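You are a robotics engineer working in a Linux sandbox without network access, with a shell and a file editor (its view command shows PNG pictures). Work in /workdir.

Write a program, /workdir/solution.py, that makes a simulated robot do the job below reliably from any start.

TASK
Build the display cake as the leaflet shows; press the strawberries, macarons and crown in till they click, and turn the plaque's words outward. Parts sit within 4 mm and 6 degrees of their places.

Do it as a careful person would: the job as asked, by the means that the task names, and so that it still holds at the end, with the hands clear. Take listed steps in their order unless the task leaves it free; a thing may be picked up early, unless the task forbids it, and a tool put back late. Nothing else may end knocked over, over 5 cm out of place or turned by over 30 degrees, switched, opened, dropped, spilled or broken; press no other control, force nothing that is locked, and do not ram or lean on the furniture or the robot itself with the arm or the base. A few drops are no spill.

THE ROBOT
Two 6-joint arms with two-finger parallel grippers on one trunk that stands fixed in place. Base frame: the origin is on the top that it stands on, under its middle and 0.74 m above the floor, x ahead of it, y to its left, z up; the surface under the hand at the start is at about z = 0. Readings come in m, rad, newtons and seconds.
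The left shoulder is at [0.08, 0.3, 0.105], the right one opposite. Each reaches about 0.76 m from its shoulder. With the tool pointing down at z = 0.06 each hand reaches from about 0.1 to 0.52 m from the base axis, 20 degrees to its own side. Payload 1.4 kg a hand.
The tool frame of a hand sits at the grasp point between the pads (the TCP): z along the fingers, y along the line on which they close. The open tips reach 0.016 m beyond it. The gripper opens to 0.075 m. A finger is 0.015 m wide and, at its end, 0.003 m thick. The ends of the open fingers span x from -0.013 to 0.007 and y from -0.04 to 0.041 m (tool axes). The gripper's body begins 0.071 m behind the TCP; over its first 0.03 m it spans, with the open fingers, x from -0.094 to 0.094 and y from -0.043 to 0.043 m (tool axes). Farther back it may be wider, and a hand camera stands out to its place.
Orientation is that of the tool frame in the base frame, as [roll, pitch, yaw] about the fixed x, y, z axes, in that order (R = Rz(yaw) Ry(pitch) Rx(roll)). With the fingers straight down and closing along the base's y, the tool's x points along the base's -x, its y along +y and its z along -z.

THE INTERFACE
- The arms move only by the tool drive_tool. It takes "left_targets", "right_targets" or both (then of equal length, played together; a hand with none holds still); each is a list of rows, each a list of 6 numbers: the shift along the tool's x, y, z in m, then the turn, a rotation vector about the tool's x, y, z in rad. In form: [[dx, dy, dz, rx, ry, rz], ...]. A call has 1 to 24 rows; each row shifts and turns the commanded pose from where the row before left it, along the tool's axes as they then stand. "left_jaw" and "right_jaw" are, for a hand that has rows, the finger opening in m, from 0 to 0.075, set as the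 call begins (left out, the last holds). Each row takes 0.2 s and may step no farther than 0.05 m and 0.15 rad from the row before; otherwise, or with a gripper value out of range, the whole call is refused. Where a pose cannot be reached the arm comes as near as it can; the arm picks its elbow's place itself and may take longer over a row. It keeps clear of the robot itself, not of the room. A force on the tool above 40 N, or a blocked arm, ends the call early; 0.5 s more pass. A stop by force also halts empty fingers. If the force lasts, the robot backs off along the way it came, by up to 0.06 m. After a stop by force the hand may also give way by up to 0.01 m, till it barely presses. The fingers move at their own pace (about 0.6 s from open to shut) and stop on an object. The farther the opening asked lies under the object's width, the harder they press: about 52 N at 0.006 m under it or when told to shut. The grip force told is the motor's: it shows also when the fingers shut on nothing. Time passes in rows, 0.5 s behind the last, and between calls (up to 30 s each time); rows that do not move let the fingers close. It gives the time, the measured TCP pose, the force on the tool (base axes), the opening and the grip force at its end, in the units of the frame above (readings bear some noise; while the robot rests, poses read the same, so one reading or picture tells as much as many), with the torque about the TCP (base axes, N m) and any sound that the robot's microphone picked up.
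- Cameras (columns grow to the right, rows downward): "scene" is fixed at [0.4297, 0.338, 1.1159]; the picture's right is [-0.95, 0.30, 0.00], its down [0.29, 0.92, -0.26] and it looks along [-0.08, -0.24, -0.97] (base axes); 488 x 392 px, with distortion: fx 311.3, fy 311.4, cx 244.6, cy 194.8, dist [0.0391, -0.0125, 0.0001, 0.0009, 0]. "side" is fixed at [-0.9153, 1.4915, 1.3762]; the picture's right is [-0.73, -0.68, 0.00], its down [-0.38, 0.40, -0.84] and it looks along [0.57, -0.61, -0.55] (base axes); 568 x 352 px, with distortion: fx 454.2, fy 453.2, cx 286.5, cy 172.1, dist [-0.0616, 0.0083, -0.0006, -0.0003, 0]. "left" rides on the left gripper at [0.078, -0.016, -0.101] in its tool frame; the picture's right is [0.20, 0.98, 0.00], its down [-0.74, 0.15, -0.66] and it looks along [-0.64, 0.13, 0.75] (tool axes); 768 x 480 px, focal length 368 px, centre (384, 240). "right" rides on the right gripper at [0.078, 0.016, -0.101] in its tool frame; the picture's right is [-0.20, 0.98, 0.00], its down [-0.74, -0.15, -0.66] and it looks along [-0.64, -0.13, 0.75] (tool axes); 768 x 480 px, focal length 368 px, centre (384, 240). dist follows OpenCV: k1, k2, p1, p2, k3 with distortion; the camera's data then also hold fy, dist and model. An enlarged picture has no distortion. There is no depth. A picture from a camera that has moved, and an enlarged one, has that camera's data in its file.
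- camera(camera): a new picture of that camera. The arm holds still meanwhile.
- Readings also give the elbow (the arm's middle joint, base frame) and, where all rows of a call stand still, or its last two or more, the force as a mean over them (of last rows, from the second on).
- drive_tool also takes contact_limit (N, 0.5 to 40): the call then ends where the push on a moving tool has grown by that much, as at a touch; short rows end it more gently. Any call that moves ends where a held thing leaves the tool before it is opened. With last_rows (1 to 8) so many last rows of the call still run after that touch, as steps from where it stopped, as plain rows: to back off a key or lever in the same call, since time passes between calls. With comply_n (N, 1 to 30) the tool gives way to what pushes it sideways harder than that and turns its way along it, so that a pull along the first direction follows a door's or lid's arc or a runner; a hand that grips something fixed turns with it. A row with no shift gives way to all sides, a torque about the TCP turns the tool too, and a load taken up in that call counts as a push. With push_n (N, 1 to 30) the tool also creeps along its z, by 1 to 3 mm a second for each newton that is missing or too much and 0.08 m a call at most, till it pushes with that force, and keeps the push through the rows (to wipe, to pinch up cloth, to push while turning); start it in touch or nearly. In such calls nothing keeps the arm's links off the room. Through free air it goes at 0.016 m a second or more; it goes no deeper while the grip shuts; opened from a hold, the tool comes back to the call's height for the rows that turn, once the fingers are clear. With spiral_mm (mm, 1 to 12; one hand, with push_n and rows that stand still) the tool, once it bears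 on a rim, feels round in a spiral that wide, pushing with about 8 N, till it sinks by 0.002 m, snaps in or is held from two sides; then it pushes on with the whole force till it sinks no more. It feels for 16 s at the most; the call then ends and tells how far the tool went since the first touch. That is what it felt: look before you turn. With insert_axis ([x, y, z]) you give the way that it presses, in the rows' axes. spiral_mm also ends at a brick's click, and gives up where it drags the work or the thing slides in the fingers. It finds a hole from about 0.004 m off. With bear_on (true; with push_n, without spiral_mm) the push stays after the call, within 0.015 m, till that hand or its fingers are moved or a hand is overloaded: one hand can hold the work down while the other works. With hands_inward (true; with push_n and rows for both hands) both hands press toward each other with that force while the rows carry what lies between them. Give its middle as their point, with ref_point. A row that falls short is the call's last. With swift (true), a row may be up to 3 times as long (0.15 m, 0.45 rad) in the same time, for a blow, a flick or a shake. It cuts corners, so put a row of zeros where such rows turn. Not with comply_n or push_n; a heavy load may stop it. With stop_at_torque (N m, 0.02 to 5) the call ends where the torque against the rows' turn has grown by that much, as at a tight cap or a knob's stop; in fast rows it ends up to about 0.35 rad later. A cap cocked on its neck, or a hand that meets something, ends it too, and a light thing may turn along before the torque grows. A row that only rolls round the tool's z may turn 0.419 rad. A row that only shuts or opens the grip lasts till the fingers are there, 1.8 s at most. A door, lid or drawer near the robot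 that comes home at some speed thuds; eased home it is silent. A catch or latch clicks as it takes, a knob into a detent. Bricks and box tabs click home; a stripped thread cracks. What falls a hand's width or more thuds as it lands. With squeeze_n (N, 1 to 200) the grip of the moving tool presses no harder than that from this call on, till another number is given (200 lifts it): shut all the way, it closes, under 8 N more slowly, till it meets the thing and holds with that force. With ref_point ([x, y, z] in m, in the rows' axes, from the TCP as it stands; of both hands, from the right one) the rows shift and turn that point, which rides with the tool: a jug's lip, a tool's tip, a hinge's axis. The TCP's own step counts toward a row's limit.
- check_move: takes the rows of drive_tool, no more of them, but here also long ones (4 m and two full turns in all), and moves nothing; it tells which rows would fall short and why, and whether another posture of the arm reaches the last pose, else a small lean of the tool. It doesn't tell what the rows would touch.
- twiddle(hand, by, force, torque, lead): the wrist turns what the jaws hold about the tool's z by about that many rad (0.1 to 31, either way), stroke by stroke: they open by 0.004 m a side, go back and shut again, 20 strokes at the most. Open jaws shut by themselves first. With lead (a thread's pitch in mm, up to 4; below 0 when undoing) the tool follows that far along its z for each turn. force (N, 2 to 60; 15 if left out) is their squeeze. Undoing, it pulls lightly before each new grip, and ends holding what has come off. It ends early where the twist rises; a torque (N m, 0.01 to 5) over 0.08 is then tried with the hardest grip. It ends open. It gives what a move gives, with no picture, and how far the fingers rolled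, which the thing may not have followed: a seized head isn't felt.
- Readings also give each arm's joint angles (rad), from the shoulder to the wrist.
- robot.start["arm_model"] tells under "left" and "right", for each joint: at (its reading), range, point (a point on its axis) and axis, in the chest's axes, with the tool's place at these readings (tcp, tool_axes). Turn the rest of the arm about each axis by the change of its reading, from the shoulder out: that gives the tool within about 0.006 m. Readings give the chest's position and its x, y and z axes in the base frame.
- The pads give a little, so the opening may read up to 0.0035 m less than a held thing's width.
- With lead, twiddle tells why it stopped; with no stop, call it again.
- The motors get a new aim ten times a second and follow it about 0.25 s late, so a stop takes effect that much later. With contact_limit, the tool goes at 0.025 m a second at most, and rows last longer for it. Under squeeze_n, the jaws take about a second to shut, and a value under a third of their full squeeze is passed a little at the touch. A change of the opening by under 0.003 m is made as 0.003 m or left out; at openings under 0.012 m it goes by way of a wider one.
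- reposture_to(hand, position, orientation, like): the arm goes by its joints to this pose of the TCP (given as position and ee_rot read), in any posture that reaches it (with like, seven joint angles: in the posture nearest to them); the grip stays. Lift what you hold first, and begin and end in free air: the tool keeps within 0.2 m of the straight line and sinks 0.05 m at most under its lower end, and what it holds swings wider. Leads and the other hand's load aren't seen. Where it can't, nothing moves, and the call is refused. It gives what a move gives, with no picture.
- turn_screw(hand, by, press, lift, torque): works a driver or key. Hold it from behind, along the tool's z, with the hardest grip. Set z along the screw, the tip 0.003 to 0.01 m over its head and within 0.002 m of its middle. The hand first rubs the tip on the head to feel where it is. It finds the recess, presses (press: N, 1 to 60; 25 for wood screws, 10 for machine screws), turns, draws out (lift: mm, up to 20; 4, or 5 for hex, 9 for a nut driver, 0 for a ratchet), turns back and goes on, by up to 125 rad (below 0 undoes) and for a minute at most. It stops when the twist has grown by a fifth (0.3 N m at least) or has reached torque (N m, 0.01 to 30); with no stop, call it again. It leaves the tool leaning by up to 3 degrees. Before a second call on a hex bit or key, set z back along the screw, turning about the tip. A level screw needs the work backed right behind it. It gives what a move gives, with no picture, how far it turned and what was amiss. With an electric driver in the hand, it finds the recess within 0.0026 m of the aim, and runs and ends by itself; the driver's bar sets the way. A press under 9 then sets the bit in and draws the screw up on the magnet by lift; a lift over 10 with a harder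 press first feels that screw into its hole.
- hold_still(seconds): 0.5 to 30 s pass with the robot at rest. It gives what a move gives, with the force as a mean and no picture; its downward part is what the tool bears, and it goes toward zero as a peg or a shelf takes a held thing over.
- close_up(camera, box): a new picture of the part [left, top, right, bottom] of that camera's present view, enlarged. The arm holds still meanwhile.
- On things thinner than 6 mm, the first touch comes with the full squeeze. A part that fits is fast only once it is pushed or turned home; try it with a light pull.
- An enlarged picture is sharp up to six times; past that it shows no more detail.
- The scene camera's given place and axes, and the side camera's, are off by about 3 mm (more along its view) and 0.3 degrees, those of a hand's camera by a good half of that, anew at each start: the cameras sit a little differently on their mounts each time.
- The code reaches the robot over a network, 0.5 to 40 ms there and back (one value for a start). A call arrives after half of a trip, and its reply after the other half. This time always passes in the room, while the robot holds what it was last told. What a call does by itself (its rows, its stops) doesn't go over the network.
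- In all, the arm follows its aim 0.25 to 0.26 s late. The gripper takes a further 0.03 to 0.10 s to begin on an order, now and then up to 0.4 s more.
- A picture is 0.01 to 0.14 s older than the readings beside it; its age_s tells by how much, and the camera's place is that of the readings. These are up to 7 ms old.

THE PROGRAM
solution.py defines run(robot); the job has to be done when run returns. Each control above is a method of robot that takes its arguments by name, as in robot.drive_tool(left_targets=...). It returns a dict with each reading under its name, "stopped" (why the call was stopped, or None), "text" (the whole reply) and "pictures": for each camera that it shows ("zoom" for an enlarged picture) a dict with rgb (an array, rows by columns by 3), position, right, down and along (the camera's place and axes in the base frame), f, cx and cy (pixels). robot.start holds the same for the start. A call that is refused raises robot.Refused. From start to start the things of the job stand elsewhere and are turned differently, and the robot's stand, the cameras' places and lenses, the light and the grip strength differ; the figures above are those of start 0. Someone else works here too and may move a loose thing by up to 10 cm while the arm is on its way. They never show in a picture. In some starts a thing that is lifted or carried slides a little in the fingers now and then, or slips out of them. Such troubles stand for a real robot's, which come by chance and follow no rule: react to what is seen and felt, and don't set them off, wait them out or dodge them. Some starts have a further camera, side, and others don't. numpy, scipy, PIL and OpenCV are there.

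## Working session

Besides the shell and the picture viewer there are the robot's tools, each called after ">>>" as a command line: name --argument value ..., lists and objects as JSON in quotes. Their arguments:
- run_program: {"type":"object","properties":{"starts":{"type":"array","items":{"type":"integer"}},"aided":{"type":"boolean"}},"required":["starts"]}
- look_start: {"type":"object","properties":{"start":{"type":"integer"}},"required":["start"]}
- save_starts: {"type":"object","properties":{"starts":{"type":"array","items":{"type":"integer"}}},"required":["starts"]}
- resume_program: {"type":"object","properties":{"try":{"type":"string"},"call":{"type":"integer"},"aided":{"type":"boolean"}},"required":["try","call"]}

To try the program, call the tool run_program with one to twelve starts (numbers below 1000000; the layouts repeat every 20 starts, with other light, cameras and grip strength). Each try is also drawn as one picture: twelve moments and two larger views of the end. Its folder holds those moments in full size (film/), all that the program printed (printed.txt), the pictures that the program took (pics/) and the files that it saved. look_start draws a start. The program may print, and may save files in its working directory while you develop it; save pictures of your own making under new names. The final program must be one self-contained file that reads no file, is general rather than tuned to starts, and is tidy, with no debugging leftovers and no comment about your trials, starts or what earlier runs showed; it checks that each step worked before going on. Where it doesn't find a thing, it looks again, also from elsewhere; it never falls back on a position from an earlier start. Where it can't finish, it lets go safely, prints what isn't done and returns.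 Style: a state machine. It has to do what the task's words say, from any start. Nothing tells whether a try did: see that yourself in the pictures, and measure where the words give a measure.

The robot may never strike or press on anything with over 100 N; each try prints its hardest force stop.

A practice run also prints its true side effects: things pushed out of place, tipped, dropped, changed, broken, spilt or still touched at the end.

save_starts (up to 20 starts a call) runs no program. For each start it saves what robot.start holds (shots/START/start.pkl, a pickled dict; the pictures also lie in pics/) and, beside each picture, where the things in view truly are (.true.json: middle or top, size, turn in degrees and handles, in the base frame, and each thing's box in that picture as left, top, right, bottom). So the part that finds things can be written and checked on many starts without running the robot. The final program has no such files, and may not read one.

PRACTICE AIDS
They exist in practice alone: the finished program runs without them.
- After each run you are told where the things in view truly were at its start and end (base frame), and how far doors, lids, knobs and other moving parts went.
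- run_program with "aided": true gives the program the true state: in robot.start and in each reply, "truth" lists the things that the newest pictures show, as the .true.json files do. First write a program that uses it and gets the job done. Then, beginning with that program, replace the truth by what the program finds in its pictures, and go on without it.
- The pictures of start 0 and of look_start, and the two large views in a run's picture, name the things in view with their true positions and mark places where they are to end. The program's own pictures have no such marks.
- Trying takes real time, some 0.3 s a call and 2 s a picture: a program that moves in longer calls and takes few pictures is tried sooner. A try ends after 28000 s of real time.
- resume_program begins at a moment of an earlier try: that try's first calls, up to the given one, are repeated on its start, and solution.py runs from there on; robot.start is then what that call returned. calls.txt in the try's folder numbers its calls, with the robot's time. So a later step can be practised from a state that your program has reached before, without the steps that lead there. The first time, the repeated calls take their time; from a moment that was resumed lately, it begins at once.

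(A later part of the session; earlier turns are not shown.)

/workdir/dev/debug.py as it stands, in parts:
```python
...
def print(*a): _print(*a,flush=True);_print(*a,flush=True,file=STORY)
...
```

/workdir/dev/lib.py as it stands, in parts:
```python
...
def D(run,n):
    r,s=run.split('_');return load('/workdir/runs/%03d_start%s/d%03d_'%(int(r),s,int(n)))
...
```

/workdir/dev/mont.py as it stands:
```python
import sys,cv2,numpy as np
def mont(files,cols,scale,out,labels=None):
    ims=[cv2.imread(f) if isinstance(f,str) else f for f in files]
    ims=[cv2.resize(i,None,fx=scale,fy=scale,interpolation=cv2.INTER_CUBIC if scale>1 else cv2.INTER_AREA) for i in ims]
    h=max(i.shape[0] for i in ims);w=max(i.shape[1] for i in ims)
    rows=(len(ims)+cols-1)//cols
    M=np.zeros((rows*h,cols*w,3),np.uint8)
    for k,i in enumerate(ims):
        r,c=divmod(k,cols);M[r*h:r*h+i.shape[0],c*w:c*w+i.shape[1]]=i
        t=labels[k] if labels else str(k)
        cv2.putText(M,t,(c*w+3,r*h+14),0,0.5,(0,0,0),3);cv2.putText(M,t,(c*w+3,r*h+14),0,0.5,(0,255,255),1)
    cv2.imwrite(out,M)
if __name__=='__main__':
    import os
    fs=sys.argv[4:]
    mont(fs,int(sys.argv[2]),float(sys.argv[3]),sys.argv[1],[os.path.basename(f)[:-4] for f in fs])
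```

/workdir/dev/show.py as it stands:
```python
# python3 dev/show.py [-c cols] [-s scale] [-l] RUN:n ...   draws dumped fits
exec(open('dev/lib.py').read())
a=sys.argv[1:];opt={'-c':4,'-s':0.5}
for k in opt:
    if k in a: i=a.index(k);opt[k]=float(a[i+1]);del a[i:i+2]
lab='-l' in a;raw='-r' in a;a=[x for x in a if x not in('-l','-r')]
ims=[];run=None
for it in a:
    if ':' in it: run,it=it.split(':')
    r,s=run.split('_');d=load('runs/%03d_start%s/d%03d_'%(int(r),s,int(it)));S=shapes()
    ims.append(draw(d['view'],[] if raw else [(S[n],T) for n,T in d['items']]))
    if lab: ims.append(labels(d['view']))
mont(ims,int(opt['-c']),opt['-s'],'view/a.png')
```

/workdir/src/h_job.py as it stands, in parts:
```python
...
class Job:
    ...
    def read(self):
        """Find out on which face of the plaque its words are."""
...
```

>>> run_program --starts '[23,24,28,29]' --aided true

```text
start 23: the program ran to its end; ended at 885 s after 1027 calls; force stops 0; side effects: model candle is still touched; picture: runs/019_start23/film.png
truly, at the start (base frame, m): display cake middle [0.368, -0.019, 0.039], turned -83.0 degrees; cake pillar middle [0.53, -0.272, 0.046], turned 62.0 degrees; cake pillar middle [0.484, -0.413, 0.046], turned 9.0 degrees; cake pillar middle [0.485, -0.357, 0.046], turned 79.0 degrees; cake pillar middle [0.399, -0.382, 0.046], turned 124.0 degrees; upper tier middle [0.357, -0.267, 0.051], turned -83.0 degrees; model candle middle [0.429, -0.362, 0.039], turned -83.0 degrees; model candle middle [0.395, -0.413, 0.039], turned -83.0 degrees; model candle middle [0.335, -0.373, 0.039], turned -83.0 degrees; greeting plaque middle [0.248, 0.312, 0.03], turned -83.0 degrees; model strawberry middle [0.25, 0.237, 0.024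], turned -52.0 degrees; model macaron middle [0.405, 0.429, 0.013], turned -30.0 degrees; model strawberry middle [0.308, 0.358, 0.024], turned 38.0 degrees; model macaron middle [0.424, 0.315, 0.027], turned -83.0 degrees; model strawberry middle [0.153, 0.148, 0.013], turned 163.0 degrees; model macaron middle [0.431, 0.251, 0.027], turned -83.0 degrees
truly, at the end (base frame, m): display cake middle [0.37, -0.021, 0.039], turned -84.0 degrees; cake pillar middle [0.46, 0.018, 0.078], turned 99.0 degrees; cake pillar middle [0.443, -0.143, 0.013], turned -55.0 degrees; cake pillar middle [0.423, -0.041, 0.104], turned 120.0 degrees; cake pillar middle [0.387, 0.037, 0.075], turned -89.0 degrees; upper tier middle [0.373, -0.021, 0.123], turned -82.0 degrees; model candle middle [0.429, -0.362, 0.039], turned -83.0 degrees; model candle middle [0.335, -0.373, 0.039], turned -83.0 degrees; model candle middle [0.325, -0.091, 0.155], turned -37.0 degrees; greeting plaque middle [0.248, 0.312, 0.03], turned -83.0 degrees; model strawberry middle [0.336, 0.031, 0.091], turned -152.0 degrees; model macaron middle [0.472, -0.01, 0.084], turned -179.0 degrees; model strawberry middle [0.444, 0.042, 0.091], turned 139.0 degrees; model macaron middle [0.319, -0.026, 0.084], turned 173.0 degrees; model strawberry middle [0.347, -0.078, 0.091], turned -10.0 degrees; model macaron middle [0.388, 0.059, 0.084], turned -72.0 degrees
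han a row can; nothing moved
recover: row 1 steps farther than a row can; nothing moved
recover: row 1 steps farther than a row can; nothing moved
recover: row 1 steps farther than a row can; nothing moved
recover: row 1 steps farther than a row can; nothing moved
recover: row 1 steps farther than a row can; nothing moved
recover: row 1 steps farther than a row can; nothing moved
recover: row 1 steps farther than a row can; nothing moved
recover: row 1 steps farther than a row can; nothing moved
recover: row 1 steps farther than a row can; nothing moved
recover: row 1 steps farther than a row can; nothing moved
recover: row 1 steps farther than a row can; nothing moved
recover: row 1 steps farther than a row can; nothing moved
recover: row 1 steps farther than a row can; nothing moved
recover: row 1 steps farther than a row can; nothing moved
recover: row 1 steps farther than a row can; nothing moved
recover: row 1 steps farther than a row can; nothing moved
recover: row 1 steps farther than a row can; nothing moved
recover: row 1 steps farther than a row can; nothing moved
recover: row 1 steps farther than a row can; nothing moved
recover: row 1 steps farther than a row can; nothing moved
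recover: row 1 steps farther than a row can; nothing moved
recover: row 1 steps farther than a row can; nothing moved
recover: row 1 steps farther than a row can; nothing moved
recover: row 1 steps farther than a row can; nothing moved
recover: row 1 steps farther than a row can; nothing moved
recover: row 1 steps farther than a row can; nothing moved
recover: row 1 steps farther than a row can; nothing moved
recover: row 1 steps farther than a row can; nothing moved
recover: row 1 steps farther than a row can; nothing moved
recover: row 1 steps farther than a row can; nothing moved
recover: row 1 steps farther than a row can; nothing moved
recover: row 1 steps farther than a row can; nothing moved
recover: row 1 steps farther than a row can; nothing moved
recover: row 1 steps farther than a row can; nothing moved
recover: row 1 steps farther than a row can; nothing moved
recover: row 1 steps farther than a row can; nothing moved
recover: row 1 steps farther than a row can; nothing moved
finish: row 1 steps farther than a row can; nothing moved
finish: row 1 steps farther than a row can; nothing moved
finish: row 1 steps farther than a row can; nothing moved
finish: row 1 steps farther than a row can; nothing moved
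Not done: crown, candle, candle, candle, candle, plaque

start 24: the program ran to its end; ended at 1405 s after 1461 calls; force stops 0; side effects: none; picture: runs/019_start24/film.png
truly, at the start (base frame, m): display cake middle [0.326, 0.118, 0.039], turned -85.0 degrees; cake pillar middle [0.427, -0.278, 0.046], turned 85.0 degrees; cake pillar middle [0.375, -0.258, 0.046], turned 57.0 degrees; cake pillar middle [0.484, -0.16, 0.046], turned 1.0 degrees; cake pillar middle [0.37, -0.323, 0.036], turned 17.0 degrees; upper tier middle [0.347, -0.115, 0.051], turned 122.0 degrees; model candle middle [0.378, -0.227, 0.039], turned -85.0 degrees; model candle middle [0.343, -0.278, 0.039], turned -85.0 degrees; model candle middle [0.283, -0.236, 0.039], turned -85.0 degrees; model candle middle [0.248, -0.286, 0.039], turned -85.0 degrees; greeting plaque middle [0.215, 0.449, 0.03], turned -85.0 degrees; model strawberry middle [0.188, 0.469, 0.023], turned -18.0 degrees; model macaron middle [0.413, 0.516, 0.025], turned -108.0 degrees; model strawberry middle [0.27, 0.465, 0.023], turned 16.0 degrees; model macaron middle [0.348, 0.438, 0.025], turned -178.0 degrees; model strawberry middle [0.25, 0.569, 0.014], turned 111.0 degrees
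truly, at the end (base frame, m): display cake middle [0.326, 0.117, 0.039], turned -85.0 degrees; cake pillar middle [0.329, 0.092, 0.104], turned 78.0 degrees; cake pillar middle [0.38, 0.097, 0.104], turned 28.0 degrees; cake pillar middle [0.375, 0.148, 0.104], turned -2.0 degrees; cake pillar middle [0.325, 0.143, 0.104], turned 35.0 degrees; upper tier middle [0.353, 0.119, 0.172], turned -175.0 degrees; model candle middle [0.33, 0.091, 0.213], turned -127.0 degrees; model candle middle [0.376, 0.147, 0.213], turned -62.0 degrees; model candle middle [0.326, 0.142, 0.213], turned -56.0 degrees; model candle middle [0.38, 0.096, 0.213], turned -82.0 degrees; greeting plaque middle [0.211, 0.107, 0.028], turned -85.0 degrees; model strawberry middle [0.411, 0.071, 0.091], turned -88.0 degrees; model macaron middle [0.429, 0.127, 0.084], turned 150.0 degrees; model strawberry middle [0.303, 0.061, 0.091], turned 167.0 degrees; model macaron middle [0.276, 0.113, 0.084], turned 135.0 degrees; model strawberry middle [0.293, 0.169, 0.091], turned -76.0 degrees
check: the strawberry isn't in its seat
hand_over: the right camera doesn't find the strawberry in the other hand
check: the strawberry isn't in its seat
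pick: the left arm may not go there
pick: the left arm may not go there
hand_over: the right camera doesn't find the strawberry in the other hand
hand_over: the right camera doesn't find the strawberry in the other hand
hand_over: the right camera doesn't find the strawberry in the other hand
pick: the left arm may not go there
pick: the left arm may not go there
pick: the left arm may not go there
pick: the left arm may not go there
pick: the left arm may not go there
pick: the left arm may not go there
pick: the left arm may not go there
pick: the left arm may not go there
Not done: strawberry

start 28: the program ran to its end; ended at 1103 s after 1177 calls; force stops 0; side effects: none; picture: runs/019_start28/film.png
truly, at the start (base frame, m): display cake middle [0.328, -0.108, 0.039], turned -96.0 degrees; cake pillar middle [0.483, -0.324, 0.009], turned -89.0 degrees; cake pillar middle [0.393, -0.36, 0.046], turned 71.0 degrees; cake pillar middle [0.326, -0.51, 0.046], turned 83.0 degrees; cake pillar middle [0.426, -0.559, 0.036], turned 98.0 degrees; upper tier middle [0.271, -0.341, 0.051], turned -129.0 degrees; model candle middle [0.311, -0.456, 0.039], turned -96.0 degrees; model candle middle [0.267, -0.498, 0.039], turned -96.0 degrees; model candle middle [0.217, -0.446, 0.039], turned -96.0 degrees; model candle middle [0.172, -0.488, 0.039], turned -96.0 degrees; greeting plaque middle [0.285, 0.239, 0.03], turned -96.0 degrees; model strawberry middle [0.259, 0.287, 0.024], turned 26.0 degrees; model macaron middle [0.438, 0.316, 0.013], turned -48.0 degrees; model strawberry middle [0.303, 0.349, 0.014], turned 1.0 degrees; model macaron middle [0.432, 0.019, 0.018], turned 176.0 degrees; model strawberry middle [0.358, 0.351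, 0.013], turned 41.0 degrees
truly, at the end (base frame, m): display cake middle [0.328, -0.107, 0.039], turned -96.0 degrees; cake pillar middle [0.331, -0.082, 0.104], turned -85.0 degrees; cake pillar middle [0.326, -0.132, 0.104], turned 165.0 degrees; cake pillar middle [0.376, -0.138, 0.104], turned 47.0 degrees; cake pillar middle [0.382, -0.087, 0.104], turned -172.0 degrees; upper tier middle [0.355, -0.109, 0.172], turned -96.0 degrees; model candle middle [0.378, -0.137, 0.213], turned -51.0 degrees; model candle middle [0.333, -0.081, 0.213], turned -57.0 degrees; model candle middle [0.383, -0.086, 0.213], turned -63.0 degrees; model candle middle [0.327, -0.132, 0.213], turned -56.0 degrees; greeting plaque middle [0.212, -0.096, 0.028], turned -96.0 degrees; model strawberry middle [0.414, -0.062, 0.091], turned -2.0 degrees; model macaron middle [0.43, -0.118, 0.084], turned 151.0 degrees; model strawberry middle [0.402, -0.17, 0.091], turned 85.0 degrees; model macaron middle [0.346, -0.187, 0.084], turned -145.0 degrees; model strawberry middle [0.294, -0.159, 0.091], turned -39.0 degrees
The cake is built.

start 29: the program ran to its end; ended at 1131 s after 1196 calls; force stops 0; side effects: none; picture: runs/019_start29/film.png
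truly, at the start (base frame, m): display cake middle [0.306, -0.018, 0.039], turned -93.0 degrees; cake pillar middle [0.383, -0.193, 0.046], turned -48.0 degrees; cake pillar middle [0.353, -0.411, 0.046], turned -44.0 degrees; cake pillar middle [0.382, -0.352, 0.046], turned 122.0 degrees; cake pillar middle [0.276, -0.474, 0.009], turned -2.0 degrees; upper tier middle [0.26, -0.223, 0.051], turned -172.0 degrees; model candle middle [0.326, -0.353, 0.039], turned -93.0 degrees; model candle middle [0.283, -0.398, 0.039], turned -93.0 degrees; model candle middle [0.231, -0.349, 0.039], turned -93.0 degrees; model candle middle [0.189, -0.394, 0.039], turned -93.0 degrees; greeting plaque middle [0.259, 0.339, 0.03], turned -93.0 degrees; model strawberry middle [0.168, 0.3, 0.014], turned 74.0 degrees; model macaron middle [0.458, 0.407, 0.025], turned -145.0 degrees; model strawberry middle [0.316, 0.444, 0.013], turned -66.0 degrees; model macaron middle [0.372, 0.35, 0.025], turned -76.0 degrees; model strawberry middle [0.343, 0.286, 0.024], turned 150.0 degrees
truly, at the end (base frame, m): display cake middle [0.305, -0.017, 0.039], turned -93.0 degrees; cake pillar middle [0.304, -0.043, 0.104], turned 30.0 degrees; cake pillar middle [0.358, 0.005, 0.104], turned 88.0 degrees; cake pillar middle [0.355, -0.045, 0.104], turned -124.0 degrees; cake pillar middle [0.307, 0.008, 0.104], turned 114.0 degrees; upper tier middle [0.331, -0.019, 0.172], turned -94.0 degrees; model candle middle [0.308, 0.008, 0.213], turned -63.0 degrees; model candle middle [0.355, -0.046, 0.213], turned -46.0 degrees; model candle middle [0.359, 0.005, 0.213], turned -91.0 degrees; model candle middle [0.305, -0.042, 0.213], turned 28.0 degrees; greeting plaque middle [0.189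, -0.01, 0.028], turned -94.0 degrees; model strawberry middle [0.388, 0.033, 0.091], turned -27.0 degrees; model macaron middle [0.326, -0.095, 0.084], turned -130.0 degrees; model strawberry middle [0.382, -0.076, 0.091], turned -176.0 degrees; model macaron middle [0.408, -0.023, 0.084], turned -83.0 degrees; model strawberry middle [0.28, 0.039, 0.091], turned 146.0 degrees
pick: the crown isn't where it was
check: the right arm may not go there
The cake is built.
```

```bash
cd /workdir; python3 dev/sum.py 19 | cut -c1-1300 | awk '!s[$0]++'
```

```text
== runs/019_start23
survey {}  | 125 st107 L-120(-8) 005_held(e2 t116/108) H20 P2(-1) in snap | 189 st95 L70(-8) P1(-9) in snap | 234 st109 L-120(-9) 019_held(e2 t117/108) H20 P3(-1) in snap | 299 st107 L150(-12) H30 P0(-2) in snap | 367 ma4 L20(-1) P5(-0) in snap | 407 ma2 L20(-1) P6(-1) in snap | 438 ma39 L30(-2) P4(-1) in snap | 479 ma90 L-120(-7) H10 P7(-1) in snap | 541 pi2 R20(-0) P10(-0) 069_held:NONE 071_held:NONE in | 574 pi0 R30(-0) P11(-0) in | 602 pi2 R30(-0) P9(-0) in | 633 pi1 R30(-0) P8(-0) in | 667 ti0 R40(-2) P12(-2) in | 699 cr82 L-70(-19) P13(-10) 112_held:NONE in 115_chec:NONE 116_chec:NONE 117_chec:NONE 
  !! check: the crown isn't in its seat
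   118_chec:NONE 119_chec:NONE SEARCH@772 SEARCH@772 SEARCH@772 SEARCH@772 SEARCH@772 SEARCH@772 SEARCH@772 | 772 ca0 R40(-1) P16(-1) MISS 144_seat(sh0.57 n111) MISS 147_held:NONE 
  !! place: row 1 steps farther than a row can; nothing moved
   
  !! recover: row 1 steps farther than a row can; nothing moved
  !! finish: row 1 steps farther than a row can; nothing moved
  !! Not done: crown, candle, candle, candle, candle, plaque
  
== runs/019_start24
survey {}  | 159 st106 L150(-11) 004_look(e2 t83/107) 005_held(e4 t69/107) P1(-8) 007_held(e3 t2/176) 009_held(e4 t10/174) in 010_chec(e27 t0/99 NONE) 011_chec(e27 t0/99 NONE) 012_chec(e27 t0/99 NONE) 
  !! check: the strawberry isn't in its seat
   013_chec(e27 t0/99 NONE) | 215 st109 L140(-12) 018_held(e8 t107/106) H20 P2(-1) in snap | 277 st92 L-130(-12) 025_look(e1 t98/106) 026_held(e8 t145/106 NONE) H30 027_offe(e3 t81/88 NONE) 
  !! hand_over: the right camera doesn't find the strawberry in the other hand
   H30 P3(-1) in snap | 381 st100 L60(-13) 039_held(e4 t48/96 NONE) P0(-2) 041_held:NONE 043_held:NONE MISS 045_held(e4 t48/34 NONE) MISS 047_held:NONE MISS 049_held(e3 t45/34 NONE) MISS 051_held(e4 t46/33 NONE) MISS 053_held:NONE MISS 055_held:NONE MISS 057_held(e2 t16/32 NONE) in <>> stopped in row 2 (left hand): the arm was blocked; the commanded po> 058_chec:NONE 059_chec:NONE 060_chec:NONE 
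   061_chec:NONE 062_chec:NONE | 515 st106 L80(-21) 
  !! pick: the left arm may not go there
   | 515 st106 L-110(-29) 
   | 515 st87 L100(-29) 073_held(e1 t133/107) H30 074_offe(e2 t78/66 NONE) 
   078_held(e3 t121/88) H30 079_offe(e4 t59/36 NONE) 
   083_held(e3 t121/88) H30 084_offe(e4 t73/31 NONE) 
   088_held(e2 t122/89) SET_DOWN@620 | 639 st106 L-140(-10) 091_held(e2 t95/107) H30 P1(-2) in snap | 709 st106 L90(-36) 
   | 719 st106 L80(-41) 
   | 739 st105 L110(-46) 
   | 739 st105 L-90(-49) 
   | 739 st105 L80(-57) 
   | 759 st106 L-90(-60) 
   | 759 st106 L110(-64) 
   | 759 st106 L80(-72) 
   SEARCH@779 SEARCH@779 SEARCH@779 SEARCH@779 SEARCH@779 SEARCH@779 SEARCH@779 | 779 ma3 L20(-1) P5(-0) in snap | 816 ma35 L10(-4) P4(-0) in snap | 851 ma156 L-180(-7) H20 P7(-0) in snap | 916 ma38 L-0(-10) P6(-1) in snap | 960 pi1 R20(-0) P10(-1) 176_held:NONE 178_held:NONE in | 997 pi1 R30(-1) P11(-1) in | 1028 pi1 R30(-1) P9(-2) in | 1057 pi1 R40(-2) P8(-2) in | 1089 ti0 L30(-2) P12(-1) in | 1130 cr82 L80(-11) P13(-7) in snap | 1178 ca0 R40(-1) P16(-1) in | 1217 ca0 L40(-2) P15(-1) in | 1262 ca0 R50(-4) P17(-4) in | 1302 ca0 L50(-6) P14(-4) in | 1361 pl0 L30(-9) 257_held(e1 t9/0) P18(-1) 259_held(e3 t1/8) in DONE@1405 
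  !! Not done: strawberry
== runs/019_start28
survey {}  | 141 st90 L70(-7) P1(-10) in snap | 186 st108 L-130(-9) 011_look(e5 t107/106) | 203 st88 L70(-9) H20 P3(-1) in snap | 262 st107 L-120(-11) 022_held(e3 t116/106) H10 P2(-1) in snap | 333 st92 L-130(-13) 031_held(e2 t64/106 NONE) H20 032_offe(e4 t89/100) SET_DOWN@393 | 414 st0 R20(-4) P0(-1) in snap | 457 ma5 L20(-1) P5(-0) in snap | 497 ma4 L20(-1) P6(-0) in snap | 531 ma40 L40(-3) 056_held(e6 t38/38) P4(-2) in snap | 574 ma90 L130(-8) H10 P7(-0) MISS in snap | 645 pi1 R20(-0) P10(-0) in | 680 pi0 R20(-0) P11(-1) in | 710 pi2 R20(-0) P8(-0) 093_held:NONE in | 743 pi88 R-80(-29) H30 P9(-0) 102_held:NONE in | 808 ti0 R30(-1) P12(-1) in | 847 cr45 L50(-4) P13(-3) in snap | 898 ca0 R40(-1) P16(-1) in | 932 ca0 R40(-3) P14(-2) in | 964 ca0 R40(-3) P15(-3) in | 996 ca0 R40(-3) P17(-3) in | 1037 pl0 L20(-5) P18(-1) MISS 167_held:NONE MISS in DONE@1103 
  !! The cake is built.
== runs/019_start29
survey {}  | 132 st108 L-140(-7) H10 P2(-1) in snap | 202 st106 L-140(-8) 013_held(e2 t99/106) H10 P3(-2) in snap | 268 st98 L-130(-9) H10 P1(-2) in snap | 341 st108 L-110(-13) 028_look(e2 t115/107) | 354 st115 L-120(-20) H20 P0(-1) in snap | 420 ma3 L20(-1) P5(-0) in snap | 457 ma4 L20(-1) P6(-1) in snap | 490 ma0 L30(-1) P4(-1) in snap | 521 ma36 L30(-2) SET_DOWN@535 | 544 ma0 L30(-4) P7(-1) 065_held(e8 t12/1 NONE) 067_held(e7 t12/1 NONE) MISS 069_held(e7 t13/2 NONE) MISS 071_held(e8 t16/3 NONE) MISS 073_held(e8 t15/1 NONE) MISS 075_held(e11 t52/1 NONE) MISS 077_held(e9 t11/2 NONE) snap in | 629 pi2 R20(-0) P11(-0) in | 667 pi2 R20(-0) P10(-0) in | 695 pi0 R20(-0) P8(-1) 098_held:NONE 100_held:NONE in | 729 pi86 R-70(-7) H20 P9(-0) in | 794 ti0 R30(-1) P12(-1) in | 839 cr47 L40(-5) 124_look:NONE 
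  !! pick: the crown isn't where it was
   | 853 cr0 L40(-2) P13(-2) in snap | 896 ca0 R40(-1) P16(-1) in | 932 ca0 R40(-3) P14(-2) in | 962 ca0 R40(-3) P17(-4) in | 990 ca0 R40(-3) P15(-4) in | 1035 pl0 L10(-5) P18(-1) MISS MISS 179_held:NONE in 
  !! check: the right arm may not go there
   DONE@1130 
```

```bash
cd /workdir; grep -n -A24 "PICK left crown" runs/019_start23/story.txt | cut -c1-190; python3 dev/show.py -c 3 -s 0.6 19_23:109 110 111 112 113 114 115 116 117
```

```text
195:[ 699] PICK left crown tilt 82 at [153. 267.  16.] merit -19.1 angle -70 w 31 tool tilt 23 cpu 1.4
196-[ 710] d107_look_crown q0.85 sh0.62 moved [ 3.4  5.  -2.2] turned 1 
197-[ 713] d108_look_crown q0.82 sh0.70 moved [-0.6 -0.2 -1.1] turned 2 
198-[ 716] d109_look_crown q0.79 sh0.63 moved [ 0.4 -0.6 -0.6] turned 0 
199-[ 722]    take w 31.1 F [0.4 0.5 0.2] shift [-0.5 -0.6  0.2]
200-[ 723] d110_held_crown w31.1 q0.48 sh0.54 moved [-2.8 -1.2 -0.2] angle -90->-60 side -1.2 
201-[ 723] PLACE left seat 13 merit -10.4 angle -60 w 33 tool tilt 60 cpu 0.5
202-[ 727] d111_seat sh 0.73 n 189 [0. 0. 0. 0. 0. 0.]
203-[ 727] d112_held_crown w30.9 NONE q0.32 sh0.52 moved [0.7 0.1 0.1] angle -60->-75 side 0.0 
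204-[ 729] d113_seat sh 0.79 n 188 [0. 0. 0. 0. 0. 0.]
205-[ 729] d114_held_crown w30.9 q0.50 sh0.50 moved [ 0.7  0.1 -0.7] angle -60->-56 side -1.8 
206-[ 738]    bear 4N 1.6, 6N -0.4, 3N 1.6
207-[ 738]    lower True [ -1.   -0.4   1.6  -7.2 -19.7  -8.6]
208-[ 748]    bear 3N 1.6, 8N -1.6, 12N -3.2, 17N -4.3, 20N -6.9, 24N -10.9, 1N 1.7
209-[ 751] d115_check_crown False NONE q-0.42 sh0.19 [ -0.   0.   0.  -2.  -1. -33.] nominal 
210-[ 764] d116_check_crown False NONE q-0.37 sh0.24 [ -1.   0.  -0.   2.  -2. -23.] nominal 
211-[ 765] d117_check_crown False NONE q-0.37 sh0.25 [ -1.  -0.  -0.   1.   4. -42.] nominal 
212-check: the crown isn't in its seat
213-[ 765] REVIEW
214-[ 772] d118_check_crown False NONE q-0.34 sh0.49 [ -1.   1.   0.  -4.  -3. -22.] nominal 
215-[ 772] d119_check_crown False NONE q0.00 sh0.00 [0. 0. 0. 0. 0. 0.] nominal 
216-[ 772] resurvey  {} cake [393.9 -18.4] tilts ca0 ca0 ca0 ca0 pl0 cr6
217-[ 772] SEARCH
218-[ 772] resurvey {'behind': True} {} cake [393.9 -18.3] tilts ca0 ca0 ca0 ca0 pl0 cr6
219-[ 772] SEARCH
```

View /workdir/view/a.png

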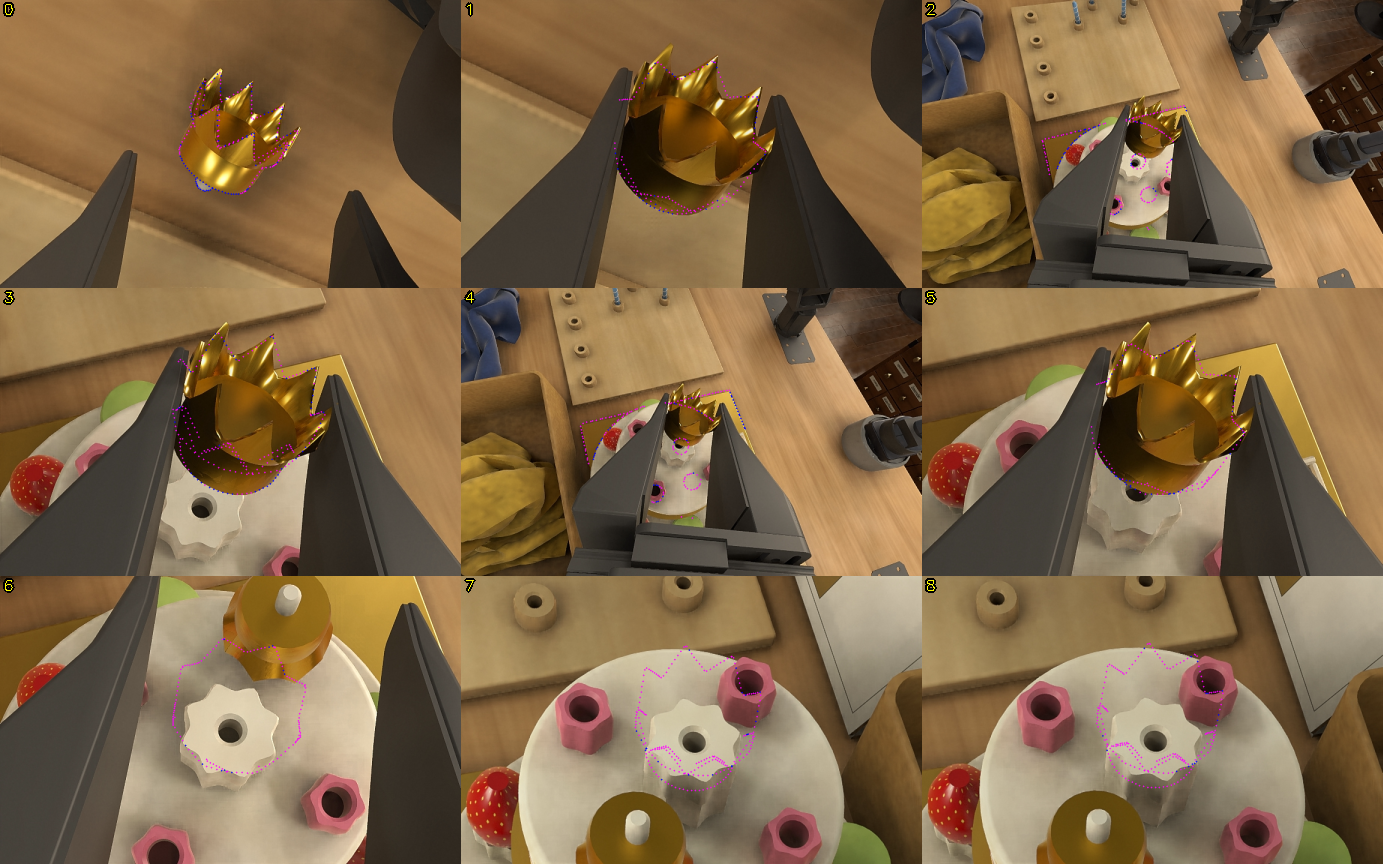

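```bash
cd /workdir; grep -E "d0(04|05|18|25|26|27|38|39|72|73)_" runs/019_start24/story.txt | cut -c1-190; python3 dev/show.py -c 3 -s 0.6 19_24:4 5 18 25 26 27 38 39 73
```

```text
[ 168] d004_look_strawberry q0.62 sh0.89 moved [ 0.   0.8 -0.2] turned 171 TRUE err [1.7 0.9 0.6] tilt 83/107
[ 176] d005_held_strawberry w28.9 q0.76 sh0.87 moved [-2.6  2.1  1.2] angle -50->-37 side -0.4 TRUE err [ 2.6  3.8 -0.7] tilt 69/107
[ 228] d018_held_strawberry w28.2 q0.67 sh0.88 moved [-5.7  1.7  3.9] angle 140->141 side 1.4 TRUE err [ 2.6  7.5 -2. ] tilt 107/106
[ 293] d025_look_strawberry q0.63 sh0.86 moved [ 0.1  0.2 -1.3] turned 10 TRUE err [1.3 1.  0.3] tilt 98/106
[ 299] d026_held_strawberry w31.6 NONE q0.24 sh0.44 moved [-3.5 -0.2  6.7] angle -130->-177 side -1.0 TRUE err [ 3.   1.3 -8.2] tilt 145/106
[ 314] d027_offered_strawberry w27.6 NONE q0.44 sh0.33 moved [-3.2 -2.2 -0.8] angle 30->30 side -2.4 TRUE err [-0.9  3.2  2. ] tilt 81/88
[ 397] d038_look_strawberry q0.66 sh0.96 moved [-0.4 -0.8 -3.6] turned 4 TRUE err [-1.   0.1 -1.6] tilt 96/98
[ 404] d039_held_strawberry w31.6 NONE q0.47 sh0.38 moved [-1.4  0.4 -4.1] angle 50->1 side 0.7 TRUE err [-2.2  4.   2.6] tilt 48/96
[ 528] d072_look_strawberry q0.52 sh0.97 moved [ 0.4 -0.6 -2.6] turned 19 TRUE err [ 0.6 -1.3 -1. ] tilt 107/107
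[ 536] d073_held_strawberry w32.0 q0.51 sh0.54 moved [ 1.7  1.4 -2.7] angle 120->146 side -0.1 TRUE err [0.9 1.3 0.5] tilt 133/107
```

View /workdir/view/a.png

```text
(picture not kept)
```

```bash
cd /workdir; grep -A22 "PICK left macaron tilt 36" runs/019_start29/story.txt | cut -c1-190; grep -E "d12[3-9]_" runs/019_start29/story.txt | cut -c1-150; python3 dev/show.py -c 3 -s 0.6 19_29:60 61 62 63 64 65 67 124 128; python3 -c "
exec(open('dev/lib.py').read())
print([t['name'] for t in D('19_23',110)['truth']])"
```

```text
[ 521] PICK left macaron tilt 36 at [462. 416.  24.] merit -2.0 angle 30 w 38 tool tilt 7 cpu 0.2
[ 525] d059_look_macaron q0.94 sh0.93 moved [ 1.4 -5.8  5.7] turned 37 TRUE err [-1.4  1.2  4.3] tilt 1/0
[ 528] d060_look_macaron q0.81 sh0.77 moved [-0.8  1.7 -0.1] turned 4 TRUE err [-2.2  3.   4.2] tilt 3/0
[ 533]    take w 36.7 F [-1.3 -0.2 -0.1] shift [1.8 0.9 2.1]
[ 535] d061_held_macaron w36.7 q0.74 sh0.76 moved [-1.1 -0.2  4.8] angle 20->17 side 0.1 TRUE err [-1.5  0.1  2.2] tilt 2/1
[ 535] SET_DOWN
[ 544] PICK left macaron tilt 0 at [172. 416.  15.] merit -4.9 angle 30 w 38 tool tilt 30 cpu 0.2
[ 546] d062_look_macaron q0.83 sh0.81 moved [-0.4 -0.1  2.3] turned 0 TRUE err [-3.3 -0.8  2.3] tilt 0/0
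[ 552]    take w 36.3 F [-0.4  0.8  0.3] shift [ 0.8 -0.4 -0.3]
[ 553] d063_held_macaron w36.3 q0.63 sh0.72 moved [-1.7  0.8  0.8] angle 30->30 side -0.7 TRUE err [-0.4 -1.7 -0. ] tilt 1/1
[ 553] PLACE left seat 7 merit -1.5 angle 30 w 38 tool tilt 30 cpu 0.2
[ 560] d064_seat sh 0.98 n 99 [ 0.1  0.5  1.2  0.5  0.4 -4.3]
[ 560] d065_held_macaron w35.7 NONE q0.43 sh0.35 moved [ 7.  -0.7  1.4] angle 30->18 side -1.8 TRUE err [-2.   3.8  7.9] tilt 12/1
[ 562] d066_seat sh 0.90 n 98 [ 0.1  0.4  1.  -0.2  1.  -2.8]
[ 562] d067_held_macaron w35.7 NONE q0.43 sh0.40 moved [ 6.4 -0.4  2.4] angle 30->18 side -1.3 TRUE err [-1.5  2.7  6.6] tilt 12/1
[ 570]    bear 5N 12.3, 9N 11.3, 3N 12.2
[ 570]    lower False [  0.6  -0.8  12.2 -31.8 -22.4   2.8]
[ 572] d068_seat sh 0.86 n 102 [-0.4  0.1  1.3 -0.5  2.  -2.6]
[ 572] d069_held_macaron w35.7 NONE q0.30 sh0.39 moved [ 4.5 -1.4  4.2] angle 30->15 side -0.9 TRUE err [-0.8 -0.4  7. ] tilt 13/2
[ 580]    bear 3N 12.1, 9N 11.1, 5N 11.5
[ 580]    lower False [  0.   -0.8  11.5 -30.8 -18.9  -6.5]
[ 582] d070_seat sh 0.91 n 100 [-1.1  0.3  1.1  0.7  1.2 -7. ]
[ 582] d071_held_macaron w35.7 NONE q0.14 sh0.38 moved [ 3.5 -1.   3.9] angle 30->12 side -0.7 TRUE err [-0.4 -1.1  7.6] tilt 16/3
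[ 846] d124_look_crown NONE q0.44 sh0.36 moved [ 8.6 -7.4  2.4] turned 43 
[ 861] d128_look_crown q0.63 sh0.71 moved [ 2.9 -1.4  0.8] turned 1 
[ 868] d129_held_crown w28.1 q0.66 sh0.74 moved [ 1.1  0.5 -5.1] angle 40->42 side -1.0 
['display cake', 'cake pillar', 'cake pillar', 'cake pillar', 'cake pillar', 'upper tier', 'model candle', 'greeting plaque', 'model strawberry', 'model macaron', 'model strawberry', 'model macaron', 'model strawberry', 'model macaron', 'model strawberry', 'model macaron']
```

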